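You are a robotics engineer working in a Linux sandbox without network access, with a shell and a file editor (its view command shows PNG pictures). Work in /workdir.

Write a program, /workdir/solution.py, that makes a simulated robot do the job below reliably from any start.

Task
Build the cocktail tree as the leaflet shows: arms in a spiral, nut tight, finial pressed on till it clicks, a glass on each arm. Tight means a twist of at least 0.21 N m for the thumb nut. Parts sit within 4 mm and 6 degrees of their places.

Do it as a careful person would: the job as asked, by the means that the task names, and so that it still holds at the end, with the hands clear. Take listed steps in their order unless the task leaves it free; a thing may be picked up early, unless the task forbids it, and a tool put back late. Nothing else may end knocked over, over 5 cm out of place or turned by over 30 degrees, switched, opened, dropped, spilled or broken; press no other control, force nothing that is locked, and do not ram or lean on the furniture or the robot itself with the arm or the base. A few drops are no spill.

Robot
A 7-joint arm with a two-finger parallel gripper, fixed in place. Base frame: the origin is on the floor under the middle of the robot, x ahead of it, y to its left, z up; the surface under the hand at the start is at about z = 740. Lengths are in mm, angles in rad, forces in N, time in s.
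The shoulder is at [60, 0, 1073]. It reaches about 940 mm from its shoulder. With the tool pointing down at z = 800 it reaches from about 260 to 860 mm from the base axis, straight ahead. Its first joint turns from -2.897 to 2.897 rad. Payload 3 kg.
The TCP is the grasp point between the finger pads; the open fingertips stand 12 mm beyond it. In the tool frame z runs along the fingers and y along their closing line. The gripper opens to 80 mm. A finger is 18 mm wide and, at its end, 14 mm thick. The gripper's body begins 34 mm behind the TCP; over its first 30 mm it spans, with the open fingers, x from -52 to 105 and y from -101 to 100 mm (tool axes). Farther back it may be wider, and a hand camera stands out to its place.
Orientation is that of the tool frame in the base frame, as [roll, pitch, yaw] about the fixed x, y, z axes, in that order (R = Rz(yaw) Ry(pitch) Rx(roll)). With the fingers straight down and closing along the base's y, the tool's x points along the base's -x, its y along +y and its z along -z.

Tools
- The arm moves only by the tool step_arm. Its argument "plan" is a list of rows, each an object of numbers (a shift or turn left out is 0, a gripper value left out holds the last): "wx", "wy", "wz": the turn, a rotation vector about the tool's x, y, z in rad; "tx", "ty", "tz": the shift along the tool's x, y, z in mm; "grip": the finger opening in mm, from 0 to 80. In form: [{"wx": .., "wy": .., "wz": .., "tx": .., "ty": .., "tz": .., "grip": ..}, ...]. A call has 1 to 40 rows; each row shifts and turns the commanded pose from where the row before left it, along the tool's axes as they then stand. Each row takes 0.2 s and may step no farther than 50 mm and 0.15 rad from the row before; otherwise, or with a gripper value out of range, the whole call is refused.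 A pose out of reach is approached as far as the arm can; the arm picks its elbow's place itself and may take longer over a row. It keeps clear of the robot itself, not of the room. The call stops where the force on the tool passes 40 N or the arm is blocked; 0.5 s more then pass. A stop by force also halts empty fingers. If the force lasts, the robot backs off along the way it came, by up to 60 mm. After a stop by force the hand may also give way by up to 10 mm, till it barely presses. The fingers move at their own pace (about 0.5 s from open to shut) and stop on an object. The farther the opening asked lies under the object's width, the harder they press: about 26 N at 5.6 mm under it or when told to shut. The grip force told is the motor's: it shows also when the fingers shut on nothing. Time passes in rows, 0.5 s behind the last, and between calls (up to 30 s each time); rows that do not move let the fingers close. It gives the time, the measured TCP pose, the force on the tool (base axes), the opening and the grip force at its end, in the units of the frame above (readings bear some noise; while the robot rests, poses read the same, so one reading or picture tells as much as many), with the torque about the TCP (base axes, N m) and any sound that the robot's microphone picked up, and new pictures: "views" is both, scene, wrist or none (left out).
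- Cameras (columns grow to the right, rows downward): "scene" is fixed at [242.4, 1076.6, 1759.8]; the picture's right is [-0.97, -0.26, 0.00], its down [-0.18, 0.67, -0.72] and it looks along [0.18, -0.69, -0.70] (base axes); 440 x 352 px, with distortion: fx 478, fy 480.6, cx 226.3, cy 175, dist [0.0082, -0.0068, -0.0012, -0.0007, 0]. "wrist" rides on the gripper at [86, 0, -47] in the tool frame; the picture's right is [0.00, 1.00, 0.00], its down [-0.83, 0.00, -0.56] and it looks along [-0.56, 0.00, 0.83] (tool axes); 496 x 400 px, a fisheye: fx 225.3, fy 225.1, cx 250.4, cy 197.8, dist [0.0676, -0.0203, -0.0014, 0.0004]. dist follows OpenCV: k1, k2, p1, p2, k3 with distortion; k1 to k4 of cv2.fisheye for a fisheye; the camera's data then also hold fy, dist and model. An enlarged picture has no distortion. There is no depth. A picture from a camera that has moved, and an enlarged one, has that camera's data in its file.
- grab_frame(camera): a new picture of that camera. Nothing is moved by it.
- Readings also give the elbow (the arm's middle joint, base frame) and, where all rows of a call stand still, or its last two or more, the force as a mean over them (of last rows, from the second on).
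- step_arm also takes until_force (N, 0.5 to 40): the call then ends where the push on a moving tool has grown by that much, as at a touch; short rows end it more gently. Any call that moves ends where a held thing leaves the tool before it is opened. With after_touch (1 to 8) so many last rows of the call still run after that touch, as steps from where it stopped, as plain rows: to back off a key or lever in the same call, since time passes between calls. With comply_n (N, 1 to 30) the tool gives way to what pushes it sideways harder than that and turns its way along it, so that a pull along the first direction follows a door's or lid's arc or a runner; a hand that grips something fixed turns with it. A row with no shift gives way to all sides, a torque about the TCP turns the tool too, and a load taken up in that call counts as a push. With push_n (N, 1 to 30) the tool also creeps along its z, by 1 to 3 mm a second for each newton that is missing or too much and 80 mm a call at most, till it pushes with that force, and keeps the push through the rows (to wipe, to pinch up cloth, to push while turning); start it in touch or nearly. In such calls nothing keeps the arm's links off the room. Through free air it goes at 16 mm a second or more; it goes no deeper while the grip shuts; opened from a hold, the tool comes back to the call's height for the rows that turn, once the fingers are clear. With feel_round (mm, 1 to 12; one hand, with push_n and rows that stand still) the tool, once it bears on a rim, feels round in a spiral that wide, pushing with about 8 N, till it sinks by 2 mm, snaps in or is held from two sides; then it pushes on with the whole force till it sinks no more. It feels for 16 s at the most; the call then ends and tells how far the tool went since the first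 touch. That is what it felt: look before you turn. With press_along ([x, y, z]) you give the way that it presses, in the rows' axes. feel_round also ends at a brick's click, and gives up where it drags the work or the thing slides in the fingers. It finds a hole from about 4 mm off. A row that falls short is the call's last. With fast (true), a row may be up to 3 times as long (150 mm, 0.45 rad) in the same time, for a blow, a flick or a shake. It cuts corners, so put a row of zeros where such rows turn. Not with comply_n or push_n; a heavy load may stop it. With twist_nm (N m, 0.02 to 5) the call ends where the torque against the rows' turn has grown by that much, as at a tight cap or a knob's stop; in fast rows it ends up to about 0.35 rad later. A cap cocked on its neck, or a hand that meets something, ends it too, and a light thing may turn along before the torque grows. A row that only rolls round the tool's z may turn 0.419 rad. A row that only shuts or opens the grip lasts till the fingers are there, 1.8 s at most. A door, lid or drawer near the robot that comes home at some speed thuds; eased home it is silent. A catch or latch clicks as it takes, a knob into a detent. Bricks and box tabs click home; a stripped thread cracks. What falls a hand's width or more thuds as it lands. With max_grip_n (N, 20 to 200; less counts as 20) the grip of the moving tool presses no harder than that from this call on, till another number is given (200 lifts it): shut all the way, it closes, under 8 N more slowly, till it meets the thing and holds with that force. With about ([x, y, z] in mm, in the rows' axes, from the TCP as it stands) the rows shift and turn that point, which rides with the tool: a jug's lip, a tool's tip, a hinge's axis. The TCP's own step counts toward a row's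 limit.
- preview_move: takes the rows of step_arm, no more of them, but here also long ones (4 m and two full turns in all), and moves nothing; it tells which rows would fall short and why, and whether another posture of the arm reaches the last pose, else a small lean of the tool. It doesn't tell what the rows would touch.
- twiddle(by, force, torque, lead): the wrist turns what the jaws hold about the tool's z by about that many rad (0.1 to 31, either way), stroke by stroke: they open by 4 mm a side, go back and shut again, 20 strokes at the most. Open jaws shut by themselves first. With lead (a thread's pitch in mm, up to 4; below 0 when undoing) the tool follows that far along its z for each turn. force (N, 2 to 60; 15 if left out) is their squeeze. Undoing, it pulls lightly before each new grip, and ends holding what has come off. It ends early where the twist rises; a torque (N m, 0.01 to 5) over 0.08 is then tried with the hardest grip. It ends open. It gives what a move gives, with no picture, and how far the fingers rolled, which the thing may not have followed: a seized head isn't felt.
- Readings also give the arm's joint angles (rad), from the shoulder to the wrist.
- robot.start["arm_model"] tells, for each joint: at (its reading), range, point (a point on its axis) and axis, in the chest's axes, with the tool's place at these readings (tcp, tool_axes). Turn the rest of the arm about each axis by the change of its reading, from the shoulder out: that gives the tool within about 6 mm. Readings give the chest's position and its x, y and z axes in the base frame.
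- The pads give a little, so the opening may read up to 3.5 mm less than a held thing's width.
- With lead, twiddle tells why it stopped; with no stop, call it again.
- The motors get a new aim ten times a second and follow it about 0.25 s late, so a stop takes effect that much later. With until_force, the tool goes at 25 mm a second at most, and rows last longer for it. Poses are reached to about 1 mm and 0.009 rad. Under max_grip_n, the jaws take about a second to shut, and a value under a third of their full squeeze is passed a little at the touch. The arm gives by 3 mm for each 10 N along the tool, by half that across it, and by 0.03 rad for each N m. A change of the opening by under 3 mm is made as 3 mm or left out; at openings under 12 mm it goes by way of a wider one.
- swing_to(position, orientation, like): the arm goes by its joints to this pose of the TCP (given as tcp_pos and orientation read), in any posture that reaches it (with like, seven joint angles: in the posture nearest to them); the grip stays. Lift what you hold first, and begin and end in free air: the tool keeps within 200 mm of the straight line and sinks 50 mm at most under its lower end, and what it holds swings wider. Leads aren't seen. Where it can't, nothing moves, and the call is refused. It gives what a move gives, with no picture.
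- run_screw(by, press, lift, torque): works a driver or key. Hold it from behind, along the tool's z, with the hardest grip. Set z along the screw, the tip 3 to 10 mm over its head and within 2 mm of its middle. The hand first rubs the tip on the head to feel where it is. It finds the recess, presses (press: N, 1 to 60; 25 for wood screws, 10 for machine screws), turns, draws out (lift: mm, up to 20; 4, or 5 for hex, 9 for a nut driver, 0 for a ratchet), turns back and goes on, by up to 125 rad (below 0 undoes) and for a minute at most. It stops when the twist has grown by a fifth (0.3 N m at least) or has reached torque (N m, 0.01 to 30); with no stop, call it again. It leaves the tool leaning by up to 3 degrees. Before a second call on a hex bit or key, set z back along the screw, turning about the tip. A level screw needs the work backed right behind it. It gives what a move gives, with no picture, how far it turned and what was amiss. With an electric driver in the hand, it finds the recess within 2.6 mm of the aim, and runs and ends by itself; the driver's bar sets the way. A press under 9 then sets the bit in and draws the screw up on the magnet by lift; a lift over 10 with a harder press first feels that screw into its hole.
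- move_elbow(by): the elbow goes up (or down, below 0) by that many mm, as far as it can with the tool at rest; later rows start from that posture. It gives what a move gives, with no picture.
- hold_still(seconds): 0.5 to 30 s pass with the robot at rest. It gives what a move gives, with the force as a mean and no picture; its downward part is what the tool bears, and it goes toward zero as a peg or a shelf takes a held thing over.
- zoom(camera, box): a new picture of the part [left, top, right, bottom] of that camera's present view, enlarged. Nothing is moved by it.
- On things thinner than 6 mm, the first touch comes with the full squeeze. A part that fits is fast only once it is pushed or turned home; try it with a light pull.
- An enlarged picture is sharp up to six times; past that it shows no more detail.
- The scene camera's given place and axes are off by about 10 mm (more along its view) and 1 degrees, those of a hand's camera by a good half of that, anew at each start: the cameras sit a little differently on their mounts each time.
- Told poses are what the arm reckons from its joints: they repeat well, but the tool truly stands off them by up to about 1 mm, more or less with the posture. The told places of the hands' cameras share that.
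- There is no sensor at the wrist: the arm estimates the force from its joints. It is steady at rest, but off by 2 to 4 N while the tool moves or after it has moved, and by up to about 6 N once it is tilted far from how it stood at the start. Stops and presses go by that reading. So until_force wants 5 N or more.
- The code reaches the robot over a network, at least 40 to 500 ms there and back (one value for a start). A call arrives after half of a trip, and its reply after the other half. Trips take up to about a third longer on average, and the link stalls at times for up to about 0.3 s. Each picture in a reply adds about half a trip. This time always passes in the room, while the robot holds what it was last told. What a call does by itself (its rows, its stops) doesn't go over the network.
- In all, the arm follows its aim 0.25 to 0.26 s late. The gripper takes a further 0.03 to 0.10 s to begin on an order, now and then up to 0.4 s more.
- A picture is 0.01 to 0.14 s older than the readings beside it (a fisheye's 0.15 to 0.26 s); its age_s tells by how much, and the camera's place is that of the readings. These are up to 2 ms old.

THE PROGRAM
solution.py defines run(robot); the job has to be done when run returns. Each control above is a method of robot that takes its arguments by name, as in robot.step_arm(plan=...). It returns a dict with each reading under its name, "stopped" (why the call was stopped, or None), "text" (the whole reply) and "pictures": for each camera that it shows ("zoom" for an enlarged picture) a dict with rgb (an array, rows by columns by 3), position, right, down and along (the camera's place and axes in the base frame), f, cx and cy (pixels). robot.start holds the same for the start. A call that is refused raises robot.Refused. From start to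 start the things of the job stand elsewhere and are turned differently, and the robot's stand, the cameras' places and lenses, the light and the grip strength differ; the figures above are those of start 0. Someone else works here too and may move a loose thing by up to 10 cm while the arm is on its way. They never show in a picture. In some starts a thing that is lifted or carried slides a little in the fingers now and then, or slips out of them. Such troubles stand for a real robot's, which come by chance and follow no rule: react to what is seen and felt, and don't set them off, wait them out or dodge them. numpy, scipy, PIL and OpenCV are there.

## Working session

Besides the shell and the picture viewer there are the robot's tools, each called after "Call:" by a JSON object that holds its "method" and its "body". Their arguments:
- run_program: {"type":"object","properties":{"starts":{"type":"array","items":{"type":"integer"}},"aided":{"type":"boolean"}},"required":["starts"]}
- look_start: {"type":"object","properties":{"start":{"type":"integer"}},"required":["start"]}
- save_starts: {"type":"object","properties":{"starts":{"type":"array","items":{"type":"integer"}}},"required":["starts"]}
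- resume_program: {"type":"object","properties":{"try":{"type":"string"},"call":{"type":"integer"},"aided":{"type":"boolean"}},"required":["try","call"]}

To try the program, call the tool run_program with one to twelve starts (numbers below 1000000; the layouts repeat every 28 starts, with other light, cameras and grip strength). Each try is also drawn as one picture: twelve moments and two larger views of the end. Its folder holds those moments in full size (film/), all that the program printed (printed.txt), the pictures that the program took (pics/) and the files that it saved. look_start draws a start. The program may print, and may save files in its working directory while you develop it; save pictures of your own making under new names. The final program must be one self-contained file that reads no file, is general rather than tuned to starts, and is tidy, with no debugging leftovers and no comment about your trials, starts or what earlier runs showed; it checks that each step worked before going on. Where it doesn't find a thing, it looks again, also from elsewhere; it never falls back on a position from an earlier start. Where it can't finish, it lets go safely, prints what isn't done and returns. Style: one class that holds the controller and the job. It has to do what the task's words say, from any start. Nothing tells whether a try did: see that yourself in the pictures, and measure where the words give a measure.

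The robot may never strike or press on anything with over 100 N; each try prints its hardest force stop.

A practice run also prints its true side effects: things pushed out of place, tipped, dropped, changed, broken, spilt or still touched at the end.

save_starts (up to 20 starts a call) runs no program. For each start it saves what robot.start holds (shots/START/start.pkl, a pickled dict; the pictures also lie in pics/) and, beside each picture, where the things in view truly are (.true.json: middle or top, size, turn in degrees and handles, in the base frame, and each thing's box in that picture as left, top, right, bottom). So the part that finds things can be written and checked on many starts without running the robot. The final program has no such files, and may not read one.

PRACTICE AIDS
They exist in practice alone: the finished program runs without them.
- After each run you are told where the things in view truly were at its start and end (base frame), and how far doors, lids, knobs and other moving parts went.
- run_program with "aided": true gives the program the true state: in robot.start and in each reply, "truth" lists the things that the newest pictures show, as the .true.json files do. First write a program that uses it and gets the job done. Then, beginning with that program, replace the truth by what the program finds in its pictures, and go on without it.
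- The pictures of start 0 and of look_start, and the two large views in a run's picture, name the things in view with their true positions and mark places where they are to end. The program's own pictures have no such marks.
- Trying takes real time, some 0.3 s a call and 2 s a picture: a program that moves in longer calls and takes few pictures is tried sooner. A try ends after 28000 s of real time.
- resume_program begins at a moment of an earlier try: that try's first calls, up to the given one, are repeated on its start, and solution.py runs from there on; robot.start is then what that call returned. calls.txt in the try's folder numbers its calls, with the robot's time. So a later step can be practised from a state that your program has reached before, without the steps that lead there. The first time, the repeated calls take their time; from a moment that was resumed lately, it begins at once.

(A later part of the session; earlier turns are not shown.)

```bash
cd /workdir; cat src/c_map.py
```

```text
# ------------------------------------------------------- the table from above

def plan_view(view, tint, z, cell=2.0, steepest=1.0):
    """Lays a picture onto the level plane at z; tints are told against the table's."""
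    extent = (view.eye[2] - z) * np.tan(steepest)
    ticks = np.arange(-extent, extent, cell)
    points = np.stack(np.broadcast_arrays(view.eye[0] + ticks[:, None], view.eye[1] + ticks, z), axis=-1)
    pixels = project(view, points)
    colour = tints(sample(view.rgb, pixels)) - tint
    seen = (np.isfinite(colour[..., 0]) & ~behind_hand(view, points) & (apart(points, view.eye) < extent)
            & (np.linalg.norm(pixels - view.centre, axis=-1) < 1.08 * view.focus[0]))
    red, blue, light = np.where(seen[..., None], colour, 0).transpose(2, 0, 1).astype(np.float32)
    green = seen & (np.abs(red) < 0.12) & (np.abs(blue) < 0.13) & (light > -1.3)
    smooth = [cv2.blur(a.astype(np.float32), (int(70 / cell),) * 2) for a in (light * green, green)]
    light = light - (smooth[0] + 0.01 * np.sum(light * green) / (1 + green.sum())) / (smooth[1] + 0.01)
    return Record(points=points, cell=cell, seen=seen, red=red, blue=blue, light=light, green=green,
                  bare=green & (light > -0.4))


def ring_mean(plan, layer, inner, outer):
    """The mean of a layer over the seen cells of a ring about each cell."""
    ticks = np.arange(-int(outer / plan.cell), int(outer / plan.cell) + 1) * plan.cell
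    radius = np.hypot(ticks[:, None], ticks)
    kernel = ((radius >= inner) & (radius <= outer)).astype(np.float32)
    kernel /= kernel.sum()
    total, seen = (cv2.filter2D(a.astype(np.float32), -1, kernel, borderType=cv2.BORDER_CONSTANT)
                   for a in (layer * plan.seen, plan.seen))
    return total / np.maximum(seen, 0.7)


def layer_at(plan, layer, points):
    cells = np.round((points - plan.points[0, 0])[..., :2] / plan.cell).astype(int).clip(0, len(layer) - 1)
    return layer[cells[..., 0], cells[..., 1]]


def all_round(plan, layer, inner, outer, place):
    """The mean of a layer over the worse half of the twelve sectors of a ring."""
    spokes = heading(np.arange(48) * PI / 24)[:, None] * np.linspace(inner, outer, 5)[:, None]
    return np.sort(layer_at(plan, layer, place + spokes).reshape(12, -1).mean(1))[:6].mean()


def spot_rings(plan, rings, spacing):
    """Places, with a score from 0 to 1, where each (layer, inner, outer) ring is filled."""
    score = np.prod([ring_mean(plan, *band) for band in rings], axis=0)
    score = cv2.GaussianBlur(score, (0, 0), 1.0)
    tops = np.argwhere((score > 0.25) & (score == ndimage.maximum_filter(score, int(spacing / plan.cell))))
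    places = [plan.points[i, j] for i, j in tops]
    found = [(at_height(p, TABLE), np.prod([all_round(plan, *band, p) for band in rings])) for p in places]
    return sorted(found, key=lambda item: -item[1])


def spot_foot(view, tint):
    """Where a dark disc as large as the tree's foot shows on the table, or None."""
    plan = plan_view(view, tint, TABLE + FOOT_EDGE, 3.0, 1.05)
    dark = (plan.light < -0.15) & (plan.red > 0.1) & (plan.red < 0.6) & (plan.blue > 0.08)
    found = spot_rings(plan, [(dark, 0, 40), (dark, 45, 60), (plan.green, 72, 85)], 100)
    return found[0][0] if found and found[0][1] > 0.05 else None


def spot_arms(plan):
    """The hubs, angles and scores of the arms that lie in a plan view."""
    brass = plan.seen & (plan.red > 0.12) & ((plan.red - plan.blue > 0.2) | (plan.light > 0.2))
    other = plan.seen & ~brass
    angles = np.radians(np.arange(0, 360, 2.0))
    shapes = [(brass, line((30, 0, 0), (72, 0, 0), 12)), (brass, ring(10.5, 0, count=12)),
              (other, np.vstack([line((22, y, 0), (56, y, 0), 8) for y in (-17, 17)])),
              (other, ring(25, 0, count=12)[2:-1])]
    found = []
    for cup, score in spot_rings(plan, [(brass, 0, 19), (other, 34, 40)], 40):
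        for layer, shape in shapes:
            points = cup + (shape[:, :3] - [ARM_SPAN, 0, 0]) @ turn(-angles[:, None] * UP)
            score = score * layer_at(plan, layer, points).mean(1)
        score = ndimage.gaussian_filter1d(score, 1.0, mode="wrap")
        angle = angles[score.argmax()]
        found.append((cup - ARM_SPAN * heading(angle), score.max(), angle))
    return found


def columns_of(part):
    """Upright cylinders that hold a part, as rows of x, y, radius and top."""
    if part.kind != "arm":
        radius, height = BULK[part.kind]
        return np.array([[*part.place[:2], radius, part.place[2] + height]])
    steps = ((0, HUB_RADIUS), (20, 6), (30, 6), (40, 6), (50, 6), (60, 6), (ARM_SPAN, CUP_RADIUS))
    return np.array([[*(part.place + along * heading(part.angle))[:2], radius, part.place[2] + ARM_HEIGHT]
                     for along, radius in steps])


def screened(eye, point, columns, slack):
    """Whether one of the columns holds a point or stands between it and the eye."""
    sight = point + np.linspace(0, 1, 120)[:, None, None] * (eye - point)
    return bool(np.any((apart(sight, columns) < columns[:, 2] + slack) & (sight[..., 2] < columns[:, 3] + slack)))


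def spot_parts(view, tint, tree):
    """The loose parts that a wide picture shows on the table, beside the columns of the tree."""
    low = plan_view(view, tint, TABLE + 8)
    high = plan_view(view, tint, TABLE + GLASS_HEIGHT - 4)
    grey = (low.red > 0.1) & (low.red < 0.55) & (low.blue > 0.06) & (low.light > -0.6)
    orange = (low.red > 0.45) & (low.red + 0.45 * low.blue > 0.32)
    marked = (high.light < -0.17) | (high.red > 0.15)
    candidates = {
        "arm": spot_arms(low),
        "finial": spot_rings(low, [(orange, 0, 13), (low.seen & ~orange, 29, 36)], 40),
        "glass": spot_rings(high, [(marked, 19, 22.5), (~marked, 0, 12), (high.green, 30, 38)], 40),
        "nut": spot_rings(low, [(grey, 6, 12), (low.green, 23, 29)], 26),
        "spacer": spot_rings(low, [(low.light < -0.4, 3, 10), (low.green & (low.light > -0.5), 22, 28)], 20)}
    parts, columns = [], tree
    for kind, found in candidates.items():
        for place, score, *angle in found:
            part = Record(kind=kind, place=place, angle=sum(angle), score=score, slant=apart(place, view.eye))
            middle = place + (BULK[kind][1] - 5) * UP
            if score > LEAST and not screened(view.eye, middle, columns, 6.0):
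                parts.append(part)
                columns = np.vstack([columns, columns_of(part)])
    return parts


def chart_room(views, tint, foot):
    """The table's frame and edges, the walls beside it and the leaflet on it.

    The frame has its origin at the foot, its x away from the robot and its y to the left.
    """
    plans = [plan_view(view, tint, TABLE, 4.0, 1.08) for view in views]
    for plan in plans:
        labels, _ = ndimage.label(ndimage.binary_opening(plan.green, iterations=3))
        plan.green = labels == np.bincount(labels[labels > 0], minlength=2)[1:].argmax() + 1
    top = np.vstack([plan.points[plan.green][:, :2] for plan in plans]).astype(np.float32)
    ahead = bearing(foot - SHOULDER)
    axes = turn((ahead + wrap(np.radians(cv2.minAreaRect(top)[2]) - ahead, PI / 2)) * UP)
    places, green, warmth = (np.concatenate(layers) for layers in zip(*[
        ((p.points[p.seen] - foot) @ axes, p.green[p.seen], (p.red - p.blue)[p.seen]) for p in plans]))
    low, high = np.percentile(places[green, :2], [0.1, 99.9], axis=0)

    walls = []
    for axis, side in ((0, 1), (1, 1), (1, -1)):
        edge = high[axis] if side > 0 else -low[axis]
        along = places[:, 1 - axis]
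        beyond = (np.abs(side * places[:, axis] - edge - 90) < 50) & (along > low[1 - axis]) & (along < high[1 - axis])
        if beyond.sum() < 200 or np.median(warmth[beyond]) < WOOD_WARMTH:
            walls.append((side * LEVEL[axis], edge))

    cell = 6.0
    cells = np.round((places[green, :2] - low) / cell).astype(int)
    covered = np.ones(np.round((high - low) / cell).astype(int) + 1, bool)
    covered[tuple(cells[((cells >= 0) & (cells < covered.shape)).all(1)].T)] = False
    covered[:int((FOOT_RADIUS + 30 - low[0]) / cell)] = False
    labels, _ = ndimage.label(ndimage.binary_opening(covered, np.ones((12, 25))))
    behind = labels[:, int((-150 - low[1]) / cell):int((150 - low[1]) / cell)]
    leaflet = None
    if behind.any():
        spread = np.argwhere(labels == np.bincount(behind[behind > 0]).argmax()) * cell + low
        front = spread[spread[:, 0] < spread[:, 0].min() + 60]
        leaflet = (front[:, 0].min() - cell, front[:, 1].min() - cell, front[:, 1].max() + cell)
    return Record(origin=foot, axes=axes, low=low, high=high, walls=walls, leaflet=leaflet)
```

```bash
cd /workdir; cat src/d_room.py src/e_ctl.py; cat dev/tl.py
```

```text
# --------------------------------------------------------------- clearance
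# A body is a cloud of balls in the tool frame, as rows of x, y, z and radius.

def block(low, high, pitch=14.0):
    ticks = [np.linspace(a, b, int(np.ceil(abs(b - a) / pitch)) + 1) for a, b in zip(low, high)]
    points = np.stack(np.meshgrid(*ticks), axis=-1).reshape(-1, 3)
    on_edge = np.sum((points == low) | (points == high), axis=1) >= 2
    points = points[on_edge | (points[:, 2] == high[2])]
    return np.column_stack([points, np.zeros(len(points))])


HAND = np.vstack([block((-22, -101, -70), (22, 101, -34)), block((-32, -101, -105), (32, 101, -75), 30),
                  block((-52, -17, -85), (-28, 17, -48)), block((65, -18, -65), (105, 18, -34)),
                  [[35, 0, -55, 10], [50, 0, -52, 10], [0, 0, -130, 46], [0, 0, -165, 46], [-44, -44, -133, 30]]])


def fingers(opening):
    half = opening / 2
    return np.array([[x, side * (half + out), z, 0] for x in (-9, 0, 9) for side in (-1, 1)
                     for out, z in ((0, 12), (14, 12), (16, -4), (27, -20))])


def forearm(position, axes):
    """Balls round the wrist and the forearm with the elbow up, and the wrist's distance from the shoulder."""
    flange = position - WRIST_BACK * axes[:, 2]
    elbow = SHOULDER + 200 * UP
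    for _ in range(2):
        inward = np.cross(axes[:, 2], np.cross(elbow - flange, axes[:, 2]))
        wrist = flange + WRIST_ASIDE * inward / np.linalg.norm(inward)
        span = np.linalg.norm(wrist - SHOULDER)
        rise = np.arcsin((wrist[2] - SHOULDER[2]) / span)
        rise += np.arccos(np.clip((span ** 2 + UPPER_ARM ** 2 - FOREARM ** 2) / (2 * span * UPPER_ARM), -1, 1))
        outward = bearing(wrist - SHOULDER)
        elbow = SHOULDER + UPPER_ARM * (np.cos(rise) * heading(outward) + np.sin(rise) * UP)
    along = (elbow - wrist) / np.linalg.norm(elbow - wrist)
    balls = [[*(wrist + way * along + aside * heading(outward + PI / 2)), 55.0]
             for way in (0, 70, 140) for aside in (-70, 0, 70)]
    return np.array(balls + [[*flange, 50.0]]), span


def room_gaps(room, balls):
    """How far each ball is from the walls and the leaflet."""
    local = (balls[:, :3] - room.origin) @ room.axes
    gaps = np.full(len(balls), 1000.0)
    for normal, edge in room.walls:
        gaps = np.minimum(gaps, edge - local @ normal)
    if room.leaflet is not None:
        front, right, left = room.leaflet
        gaps = np.minimum(gaps, np.max([(front - local[:, 0]) * np.cos(LEAFLET_LEAN) + local[:, 2] * np.sin(LEAFLET_LEAN),
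                                        right - local[:, 1], local[:, 1] - left, local[:, 2] - LEAFLET_TOP], axis=0))
    return gaps - balls[:, 3]


def column_gaps(columns, balls):
    """How far each ball is from the nearest of the columns."""
    aside = apart(balls[:, None], columns) - columns[:, 2]
    above = balls[:, None, 2] - columns[:, 3]
    gaps = np.where((aside > 0) & (above > 0), np.hypot(aside, above), np.maximum(aside, above))
    return gaps.min(1) - balls[:, 3]
class CocktailTree:
    """The controller and the job."""

    def __init__(self, robot):
        self.robot = robot
        self.reply = robot.start
        self.lens = robot.start["pictures"]["wrist"]
        self.tint = table_tint(self.lens["rgb"])
        self.mount = np.zeros(6)
        joints = self.reply["joint angles"]
        self.yaw = joints[0] + joints[2] - joints[6]
        self.adopt_pose()

    # ---------------------------------------------------------------- motion

    @property
    def tcp(self):
        return np.array(self.reply["tcp_pos"], float)

    @property
    def gap(self):
        return self.reply["finger_gap"]

    def call(self, control, **arguments):
        self.reply = getattr(self.robot, control)(**arguments)
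        return self.reply

    def adopt_pose(self):
        """Takes the measured pose for the commanded one, as the arm does after a stop."""
        self.aim, self.axes = self.tcp, read_axes(self.reply)
        self.yaw += wrap(bearing(self.axes[:, 1]) - PI / 2 - self.yaw)
        self.tilt = np.arctan2(self.axes[:, 2] @ heading(self.yaw), -self.axes[2, 2])

    def rows_through(self, poses, step):
        """Rows that lead through (position, yaw, tilt) poses; the aim goes to the last."""
        rows = []
        for pose in poses:
            start = np.r_[self.aim, self.yaw, self.tilt]
            way = np.r_[pose] - start
            count = int(max(1, np.ceil(np.linalg.norm(way[:3]) / step), np.ceil(np.hypot(*way[3:]) / 0.13)))
            for i in range(1, count + 1):
                *position, self.yaw, self.tilt = start + way * i / count
                axes = hand_axes(self.yaw, self.tilt)
                shift = (position - self.aim) @ self.axes
                spin = Rotation.from_matrix(self.axes.T @ axes).as_rotvec()
                rows.append(dict(zip(("tx", "ty", "tz", "wx", "wy", "wz"), map(float, (*shift, *spin)))))
                self.aim, self.axes = np.array(position), axes
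        return rows

    def follow(self, poses, step=45.0, grip=None, **options):
        """Moves through the poses and tells whether the hand got to the last."""
        rows = self.rows_through(poses, step)
        if grip is not None:
            rows[0]["grip"] = float(grip)
        for first in range(0, len(rows), 40):
            reply = self.call("step_arm", plan=rows[first:first + 40], **options)
            if reply["stopped"] or "out of reach" in reply["text"]:
                self.adopt_pose()
                return False
        return True

    def move(self, position, yaw=None, tilt=None, **options):
        return self.follow([(position, self.yaw if yaw is None else yaw, self.tilt if tilt is None else tilt)], **options)

    def move_to_height(self, z, **options):
        return self.move(at_height(self.aim, z), **options)

        self.call("step_arm", plan=[{"grip": float(opening)}])

    def upright_elbow(self):
        """Brings the elbow back over the line to the hand if it has wandered aside."""
        joints = self.reply["joint angles"]
        azimuth = bearing(self.aim - SHOULDER)
        if abs(joints[2]) > 0.6 and -2.0 < self.yaw - azimuth < 3.55:
            like = [azimuth, joints[1], 0.0, joints[3], 0.0, joints[5], azimuth - self.yaw]
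            try:
                self.call("swing_to", position=self.reply["tcp_pos"], orientation=self.reply["orientation"],
                          like=[float(angle) for angle in like])
            except self.robot.Refused:
                return
            self.adopt_pose()

    # ---------------------------------------------------------------- seeing

    def view_of(self, picture):
        told = np.array(picture["position"], float), picture_axes(picture)
        tool = told[1] @ CAMERA_AXES.T
        rgb = picture["rgb"].astype(np.float32)
        view = Record(told=told, tool=tool, tcp=told[0] - tool @ CAMERA_PLACE, gap=self.gap, rgb=rgb,
                      tone=cv2.GaussianBlur(np.sqrt(rgb), (0, 0), 0.8),
                      focus=np.array([picture["f"], picture.get("fy", picture["f"])]),
                      centre=np.array([picture["cx"], picture["cy"]]),
                      dist=picture["dist"] if picture.get("model") == "fisheye" else None)
        return mounted(view, self.mount)

    def look(self):
        return self.view_of(self.robot.grab_frame(camera="wrist")["pictures"]["wrist"])

    def look_closely(self, *balls):
        """An enlarged picture that holds the balls, each a centre and a radius."""
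        tool = read_axes(self.reply)
        lens = self.view_of(self.lens)
        lens.eye, lens.axes = posed(self.tcp + tool @ CAMERA_PLACE, tool @ CAMERA_AXES, self.mount)
        rim = np.vstack([lens.axes.T[:2], -lens.axes.T[:2]])
        pixels = project(lens, np.vstack([centre + radius * rim for centre, radius in balls]))
        size = np.array(lens.rgb.shape[1::-1])
        middle = (pixels.min(0) + pixels.max(0)) / 2
        half = np.clip(np.ptp(pixels, axis=0) / 2, 38, 150)
        middle = np.clip(middle, half, size - half)
        box = [int(edge) for edge in (*(middle - half), *(middle + half))]
        return self.view_of(self.robot.zoom(camera="wrist", box=box)["pictures"]["zoom"])

import sys,glob,json,pickle,os
for _f in ('a_geom','b_fit','c_map'): exec(open(f'/workdir/src/{_f}.py').read())
np.set_printoptions(suppress=True,precision=2,linewidth=200)
MOUNT=np.array([85.8,0,-47.05]); MAX=np.array([[0,1,0],[-.82705,0,-.56213],[-.56213,0,.82705]]).T
def mkview(p,gap=80,mount=np.zeros(6)):
    A=picture_axes(p); tool=A@MAX.T; o=np.array(p['position'],float)
    eye,axes=posed(o,A,mount)
    rgb=p['rgb'].astype(np.float32)
    return Record(eye=eye,axes=axes,told=(o,A),tool=tool,tcp=o-tool@MOUNT,gap=gap,rgb=rgb,tone=cv2.GaussianBlur(np.sqrt(rgb),(0,0),0.8),
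       focus=np.array([p['f'],p.get('fy',p['f'])]),centre=np.array([p['cx'],p['cy']]),dist=p['dist'] if p.get('model')=='fisheye' else None)
def loadpic(f):
    p=json.load(open(f+'.json')); p['rgb']=cv2.imread(f+'.png')[:,:,::-1].copy(); return p
def save(f,ims,cols=3,size=None):
    ims=[np.nan_to_num(i).clip(0,255).astype(np.uint8) for i in ims]
    if size: ims=[cv2.resize(i,None,fx=size/max(i.shape[:2]),fy=size/max(i.shape[:2]),interpolation=cv2.INTER_AREA if size<max(i.shape[:2]) else cv2.INTER_LINEAR) for i in ims]
    H=max(i.shape[0] for i in ims); W=max(i.shape[1] for i in ims)
    ims=[np.pad(i,((0,H-i.shape[0]),(0,W-i.shape[1]),(0,0))) for i in ims]
    while len(ims)%cols: ims.append(np.zeros_like(ims[0]))
    cv2.imwrite(f,np.vstack([np.hstack(ims[i:i+cols]) for i in range(0,len(ims),cols)])[:,:,::-1])
def draw(view,items,text='',crop=False,size=400):
    im=view.rgb.astype(np.uint8).copy(); P=[]
    for outline,o,A in items:
        e=seen_edges(view,outline,o,A); P.append(project(view,o+e[:,:3]@A.T))
    P=np.vstack(P) if P else np.zeros((0,2))
    k=size/max(im.shape[:2]); off=np.zeros(2)
    if crop and len(P):
        lo,hi=P.min(0),P.max(0); h=(hi-lo).max()*.65+5; off=(lo+hi)/2-h; k=size/2/h
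    im=cv2.warpAffine(im,np.array([[k,0,-off[0]*k],[0,k,-off[1]*k]]),(size,size),flags=cv2.INTER_CUBIC)
    for p in (P-off)*k: cv2.circle(im,(int(p[0]*16),int(p[1]*16)),14,(0,255,255),-1,cv2.LINE_AA,4)
    cv2.putText(im,text,(3,14),0,.45,(255,255,0),1); return im
def loaddata(d):
    D=pickle.load(open(d+'/data.pkl','rb'))
    for k,v in list(D.items()):
            v=Record(**v); v.rgb=v.rgb.astype(np.float32); v.tone=cv2.GaussianBlur(np.sqrt(v.rgb),(0,0),0.8); D[k]=v
    return D
def rect(v,O,u,w,half,n=500,grid=5):
    O,u,w=map(lambda a:np.array(a,float),(O,u,w))
    g=(np.arange(n)-(n-1)/2)*2*half/n
    U,W=np.meshgrid(g,-g); im=np.nan_to_num(sample(v.rgb,project(v,O+U[...,None]*u+W[...,None]*w))).astype(np.uint8)
    ov=im.copy()
    for t in np.arange(-int(half/grid)*grid,half,grid):
        k=int(round((n-1)/2+t*n/2/half)); col=(255,0,0) if t==0 else (0,255,255)
        cv2.line(ov,(k,0),(k,n),col,1); cv2.line(ov,(0,k),(n,k),col,1)
    return cv2.addWeighted(im,.8,ov,.2,0)
def side(v,O,half,n=500,grid=5):
    d=np.array(O)-v.eye; u=np.array([d[1],-d[0],0]); return rect(v,O,u/np.linalg.norm(u),UP,half,n,grid)
def top(v,O,half,n=500,grid=5): return rect(v,O,[1,0,0],[0,1,0],half,n,grid)
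def truth(s):
    T={}
    for f in glob.glob(f'/workdir/shots/{s}/pics/*.true.json'):
        for t in json.load(open(f))['things']: T[tuple(t['centre'])]=t
    return list(T.values())
def fitdims(names,items,reaches=(2,1.5,1,.7,.5,.5,.4,.4),show=True):
    """items: (views, outline, origin, axes, spread6). Gauss-Newton on poses and global dimensions."""
    G=globals(); x=np.array([G[n] for n in names],float); P=[np.zeros(6) for _ in items]; nd=len(names); N=nd+6*len(items)
    def setd(x):
        for n,v in zip(names,x): G[n]=float(v)
    for reach in reaches:
        J=[];r=[];w=[]
        for k,(vs,ol,o,A,sp) in enumerate(items):
            for v in vs:
                setd(x); oo,AA=posed(o,A,P[k]); eye=(v.eye-oo)@AA; e=ol(eye); keep=~behind_hand(v,oo+e[:,:3]@AA.T,0.); 
                sc=pixels_per_mm(v,oo); px,nm=edge_pixels(v,e,oo,AA); off,st=nearest_contrast(v,px,nm,max(reach*sc,2))
                j=np.zeros((len(e),N))
                for i in range(nd):
                    y=x.copy(); y[i]+=1e-4; setd(y); e2=ol(eye)
                    if len(e2)==len(e): j[:,i]=np.sum((project(v,oo+e2[:,:3]@AA.T)-px)*nm,1)/1e-4
                setd(x)
                for i in range(6):
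                    o2,A2=posed(o,A,P[k]+1e-5*np.eye(6)[i]); j[:,nd+6*k+i]=np.sum((project(v,o2+e[:,:3]@A2.T)-px)*nm,1)/1e-5
                J.append(j/sc); r.append(off/sc); w.append(keep*st**2/(st**2+.09))
        J,r,w=map(np.concatenate,(J,r,w)); sp=np.r_[np.full(nd,5.),np.concatenate([np.maximum(i[4],1e-5) for i in items])]
        cur=np.r_[np.zeros(nd),np.concatenate(P)]; d=np.zeros(N); s=max(reach/3,.1)
        for wd in (3,2,1,1):
            W=w/(1+((r-J@d)/(wd*s))**2)/(3*s)**2; H=J.T@(J*W[:,None])+np.diag(sp**-2.); d=np.linalg.solve(H,J.T@(W*r)-cur/sp**2)
        x=x+d[:nd]; P=[p+d[nd+6*k:nd+6*k+6] for k,p in enumerate(P)]
    setd(x)
    if show: print({n:f'{v:.2f}±{e:.2f}' for n,v,e in zip(names,x,np.sqrt(np.diag(np.linalg.inv(H))))})
    return [posed(i[2],i[3],p) for i,p in zip(items,P)]
```

```bash
cd /workdir; cat dev/collect.py; cat dev/exp.py; cat dev/base.py; cat dev/mt.py; ls runs; ls runs/009*; head -50 runs/009*/calls.txt
```

```text
import pickle
def run(robot):
    j=CocktailTree(robot); out={}
    def keep(name,v):
        d=dict(vars(v)); d['rgb']=v.rgb.astype(np.uint8); d.pop('tone'); out[name]=d
    foot=spot_foot(j.view_of(j.lens),j.tint); az=bearing(foot-SHOULDER); out['foot']=foot; out['tint']=j.tint
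    j.move_to_height(max(1050,j.aim[2])); j.upright_elbow()
    for i,(dy,back,z,tilt) in enumerate([(-1.7,95,1010,0),(0,12,1000,0),(0,130,1060,0),(0,110,1010,.35),(1.7,95,1010,0),(1.7,60,1020,-.4),(2.6,10,1000,0)]):
        yaw=az+dy; R=hand_axes(yaw,tilt); p=at_height(foot-back*heading(yaw)-R@CAMERA_PLACE,z)
        j.move(p,yaw,tilt)
        keep(f'cal{i}',j.look_closely((foot+8*UP,80),(foot+190*UP,28)))
        if i in (0,4): keep(f'wide{i}',j.look())
    j.move_to_height(1040)
    for i,(side,d) in enumerate([(1,380),(1,120),(-1,120),(-1,330)]):
        yaw=az+(1.57 if side>0 else -1.57)
        p=foot+side*d*heading(az+PI/2)-60*heading(az)
        if side<0: p=p-60*heading(az)*(d>200)
        j.move(at_height(p,1040),yaw,-.3); j.upright_elbow()
        keep(f'sur{i}',j.look())
    pickle.dump(out,open('data.pkl','wb'))
np.set_printoptions(suppress=True,precision=2,linewidth=200)
def U(a): return np.array([np.cos(a),np.sin(a),0.])
STD=('time_s','tcp_pos','orientation','ft_force','moment','finger_gap','grip_force','joint angles','elbow','chest','joints allow','mean force')
class E:
    def __init__(s,robot):
        s.robot=robot; s.r=robot.start; s.sync()
    def sync(s):
        s.p=np.array(s.r['tcp_pos']); s.R=Rof(s.r)
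        y=s.R[:,1]; yaw=np.arctan2(-y[0],y[1]); q=s.r['joint angles']
        ref=getattr(s,'yaw',q[0]+q[2]-q[6])
        s.yaw=ref+(yaw-ref+np.pi)%(2*np.pi)-np.pi
        s.tilt=np.arctan2(s.R[:,2]@U(s.yaw),-s.R[2,2])
    def say(s,tag,r):
        s.r=r
        ex=[l for l in r['text'].split('\n') if not l.startswith(STD)]
        print(tag,r['time_s'],r['tcp_pos'],'F',r['ft_force'],'M',r['moment'],'gap',r['finger_gap'],r['grip_force'],r['stopped'] or '',ex or '')
        return r
    def go(s,p=None,yaw=None,tilt=None,step=45,grip=None,tag='go',**kw):
        p=s.p if p is None else np.array(p,float); yaw=s.yaw if yaw is None else yaw; tilt=s.tilt if tilt is None else tilt
        n=int(max(1,np.ceil(np.linalg.norm(p-s.p)/step),np.ceil(np.hypot(yaw-s.yaw,tilt-s.tilt)/.13)))
        rows=[];p0,y0,t0=s.p,s.yaw,s.tilt
        for i in range(1,n+1):
            f=i/n; q=p0+(p-p0)*f; R=down(y0+(yaw-y0)*f,t0+(tilt-t0)*f)
            t=s.R.T@(q-s.p); w=Rot.from_matrix(s.R.T@R).as_rotvec()
            rows.append(dict(tx=t[0],ty=t[1],tz=t[2],wx=w[0],wy=w[1],wz=w[2])); s.p=q; s.R=R
        s.yaw,s.tilt=yaw,tilt
        if grip is not None: rows[0]['grip']=grip
        while rows:
            r=s.robot.step_arm(plan=rows[:40],**kw); rows=rows[40:]
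            if r['stopped']: break
        s.say(tag,r)
        if r['stopped']: s.sync()
        return r
    def z(s,z,**kw): return s.go([s.p[0],s.p[1],z],**kw)
    def grip(s,g,**kw): return s.say('grip',s.robot.step_arm(plan=[{'grip':g}],**kw))
    def see(s,X,rad): return zoom_at(s,X,rad,WP)
    def scene(s,X,rad=40):
        u=proj(SP,np.array(X,float))[0]
        s.robot.zoom(camera='scene',box=[int(u[0]-rad),max(0,int(u[1]-rad)),int(u[0]+rad),int(u[1]+rad)])
WP=dict(f=225.3,fy=225.1,cx=250.4,cy=197.8,dist=[0.0676,-0.0203,-0.0014,0.0004],model='fisheye')
SP={"position": [242.4, 1076.6, 1759.8], "right": [-0.9665, -0.2567, 0.0], "down": [-0.1788, 0.673, -0.7177], "along": [0.1843, -0.6937, -0.6963], "f": 478.0, "cx": 226.3, "cy": 175.0}
POLE=np.array([507.8,-24.7,0])
ARMS=[(384,93,-125),(495,315,-116),(506,488,-107),(655,105,52),(654,409,-37),(746,257,17)]
SPACERS=[(331,-35),(307,-76),(352,-143),(573,-313),(516,-447)]
def wrapto(a,lo): return lo+(a-lo)%(2*np.pi)
def pick_arm(e,i,tilt=.175,d=56):
    x,y,a=ARMS[i]; a=np.radians(a); hub=np.array([x,y,0])-49.5*U(a)
    g=hub+d*U(a); yaw=wrapto(a+np.pi,np.arctan2(y,x-60)-2.2)
    e.z(1020); e.go(g+[0,0,1020],yaw,tilt,grip=30); e.z(775); e.z(755,step=10); e.grip(0); e.z(1020)
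def put_arm(e,k,z,d=56):
    yaw=wrapto(np.radians(15+60*k),-2.0)
    e.go(POLE-d*U(yaw)+[0,0,1020],yaw); e.z(960); e.z(z+9,step=5,until_force=12,tag='down')
def pick_spacer(e,i,yaw=0):
    x,y=SPACERS[i]
    e.z(1020); e.go([x,y,1020],yaw,0,grip=45); e.z(775); e.z(753.5,step=10); e.grip(0); e.z(1020)
def put_spacer(e,z=908):
    e.go(POLE+[0,0,1020],0,0); e.z(960); e.z(z,step=5,until_force=12,tag='down'); e.grip(45)
import numpy as np, cv2
from scipy.spatial.transform import Rotation as Rot
def Rof(r): return Rot.from_euler('xyz', r['orientation']).as_matrix()
def down(yaw, tilt=0.0):
    # yaw: direction in which the camera looks (tool -x)
    return Rot.from_euler('z', yaw).as_matrix() @ Rot.from_euler('y', -tilt).as_matrix() @ np.diag([-1.,1,-1])
class C:
    def __init__(s, robot):
        s.robot=robot; s.r=robot.start; s.p=np.array(s.r['tcp_pos']); s.R=Rof(s.r)
    def rows(s,p,R,step=45,ang=0.14):
        p=np.array(p,float)
        w=Rot.from_matrix(s.R.T@R).as_rotvec()
        n=int(max(1,np.ceil(np.linalg.norm(p-s.p)/step),np.ceil(np.linalg.norm(w)/ang)))
        rows=[];Rc=s.R.copy();d=(p-s.p)/n
        for i in range(n):
            t=Rc.T@d
            rows.append(dict(tx=t[0],ty=t[1],tz=t[2],wx=w[0]/n,wy=w[1]/n,wz=w[2]/n))
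            Rc=Rc@Rot.from_rotvec(w/n).as_matrix()
        return rows
    def go(s,p,R=None,step=45,grip=None,**kw):
        R=s.R if R is None else R
        rows=s.rows(p,R,step)
        if grip is not None: rows[0]['grip']=grip
        while rows:
            s.r=s.robot.step_arm(plan=rows[:40],**kw); rows=rows[40:]
            if s.r['stopped']: break
        print('go',np.round(p,1),'->',s.r['tcp_pos'],s.r['orientation'],s.r['stopped'],s.r['ft_force'],s.r['finger_gap'],s.r['joint angles'])
        s.p=np.array(s.r['tcp_pos']); s.R=Rof(s.r)
        return s.r
def axes(p): return np.array([p['right'],p['down'],p['along']],float).T
def ray(p,uv):
    uv=np.atleast_2d(np.array(uv,float))
    x=(uv[:,0]-p['cx'])/p['f']; y=(uv[:,1]-p['cy'])/p.get('fy',p['f'])
    if p.get('model')=='fisheye':
        td=np.hypot(x,y); t=td.copy(); k=p['dist']
        for _ in range(10):
            t2=t*t
            t-= (t*(1+t2*(k[0]+t2*(k[1]+t2*(k[2]+t2*k[3]))))-td)/(1+t2*(3*k[0]+t2*(5*k[1]+t2*(7*k[2]+9*t2*k[3]))))
        s=np.sin(t)/np.maximum(td,1e-9); d=np.c_[x*s,y*s,np.cos(t)]
    else:
        d=np.c_[x,y,np.ones_like(x)]; d/=np.linalg.norm(d,axis=1)[:,None]
    return d@axes(p).T
def proj(p,X):
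    c=(np.atleast_2d(X)-np.array(p['position']))@axes(p)
    if p.get('model')=='fisheye':
        r=np.hypot(c[:,0],c[:,1]); t=np.arctan2(r,c[:,2]); k=p['dist']; t2=t*t
        s=t*(1+t2*(k[0]+t2*(k[1]+t2*(k[2]+t2*k[3]))))/np.maximum(r,1e-9)
    else: s=1/c[:,2]
    return np.c_[c[:,0]*s*p['f']+p['cx'],c[:,1]*s*p.get('fy',p['f'])+p['cy']]
def onz(p,uv,z):
    d=ray(p,uv); o=np.array(p['position'],float)
    return o+d*((z-o[2])/d[:,2])[:,None]
def zoom_at(c,X,rad,wp):
    # wp: any wrist picture (intrinsics)
    q=dict(wp); R=c.R; q['position']=c.p+R@[86,0,-47]
    q['right']=R@[0,1,0]; q['down']=R@[-.829,0,-.559]; q['along']=R@[-.559,0,.829]
    X=np.array(X,float)
    pts=X+rad*np.array([q['right'],-q['right'],q['down'],-q['down']])
    uv=proj(q,pts); b=[*uv.min(0),*uv.max(0)]
    b=[int(max(0,b[0])),int(max(0,b[1])),int(min(496,b[2]+1)),int(min(400,b[3]+1))]
    r=c.robot.zoom(camera='wrist',box=b); print('zoom',b,r['text'])
    return r['pictures']['zoom']
import sys,cv2,numpy as np,glob
# usage: mt.py out cols size [rot] files...
out,cols,size=sys.argv[1],int(sys.argv[2]),int(sys.argv[3]); fs=sys.argv[4:]
rot=False
if fs[0]=='rot': rot=True; fs=fs[1:]
ims=[]
for f in fs:
    a=cv2.imread(f)
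    if rot: a=a[::-1,::-1].copy()
    s=size/max(a.shape[:2]); a=cv2.resize(a,None,fx=s,fy=s,interpolation=cv2.INTER_AREA if s<1 else cv2.INTER_CUBIC)
    ims.append((a,f))
H=max(a.shape[0] for a,_ in ims)
o=[]
for a,f in ims:
    b=np.zeros((H,size,3),np.uint8); b[:a.shape[0],:a.shape[1]]=a[:,:size]
    cv2.putText(b,f.split('/')[-1][:-4],(3,14),0,.45,(0,255,255),1); o.append(b)
while len(o)%cols: o.append(np.zeros_like(o[0]))
cv2.imwrite(out,np.vstack([np.hstack(o[i:i+cols]) for i in range(0,len(o),cols)]))
002_start1
003_start0
004_start0
005_start0
006_start0
007_start0
008_start0
009_start0
010_start0
010_start1
010_start17
010_start2
010_start3
010_start9
calls.txt
film
film.png
pics
printed.txt
solution.py
1 1.0 s step_arm
2 3.5 s step_arm
3 6.4 s step_arm
4 7.8 s step_arm
5 9.2 s step_arm
6 12.3 s step_arm
7 14.5 s step_arm
8 15.9 s step_arm
9 20.5 s step_arm
10 21.9 s step_arm
11 23.7 s step_arm
12 25.0 s step_arm
13 29.7 s step_arm
14 32.0 s step_arm
15 33.6 s step_arm
16 35.5 s step_arm
17 37.8 s step_arm
18 40.8 s step_arm
19 42.2 s step_arm
20 45.4 s step_arm
21 46.8 s step_arm
22 48.4 s step_arm
23 49.6 s step_arm
24 52.4 s step_arm
25 54.6 s step_arm
26 56.1 s step_arm
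27 57.4 s step_arm
28 59.1 s step_arm
29 63.0 s step_arm
30 65.2 s step_arm
31 72.4 s step_arm
32 73.8 s step_arm
33 75.8 s step_arm
34 77.0 s step_arm
35 82.0 s step_arm
36 84.3 s step_arm
37 86.0 s step_arm
38 87.8 s step_arm
39 90.2 s step_arm
40 93.2 s step_arm
41 94.6 s step_arm
42 97.8 s step_arm
43 99.3 s step_arm
44 100.8 s step_arm
45 102.0 s step_arm
46 105.6 s step_arm
47 107.8 s step_arm
48 109.3 s step_arm
49 110.7 s step_arm
50 112.9 s step_arm
```

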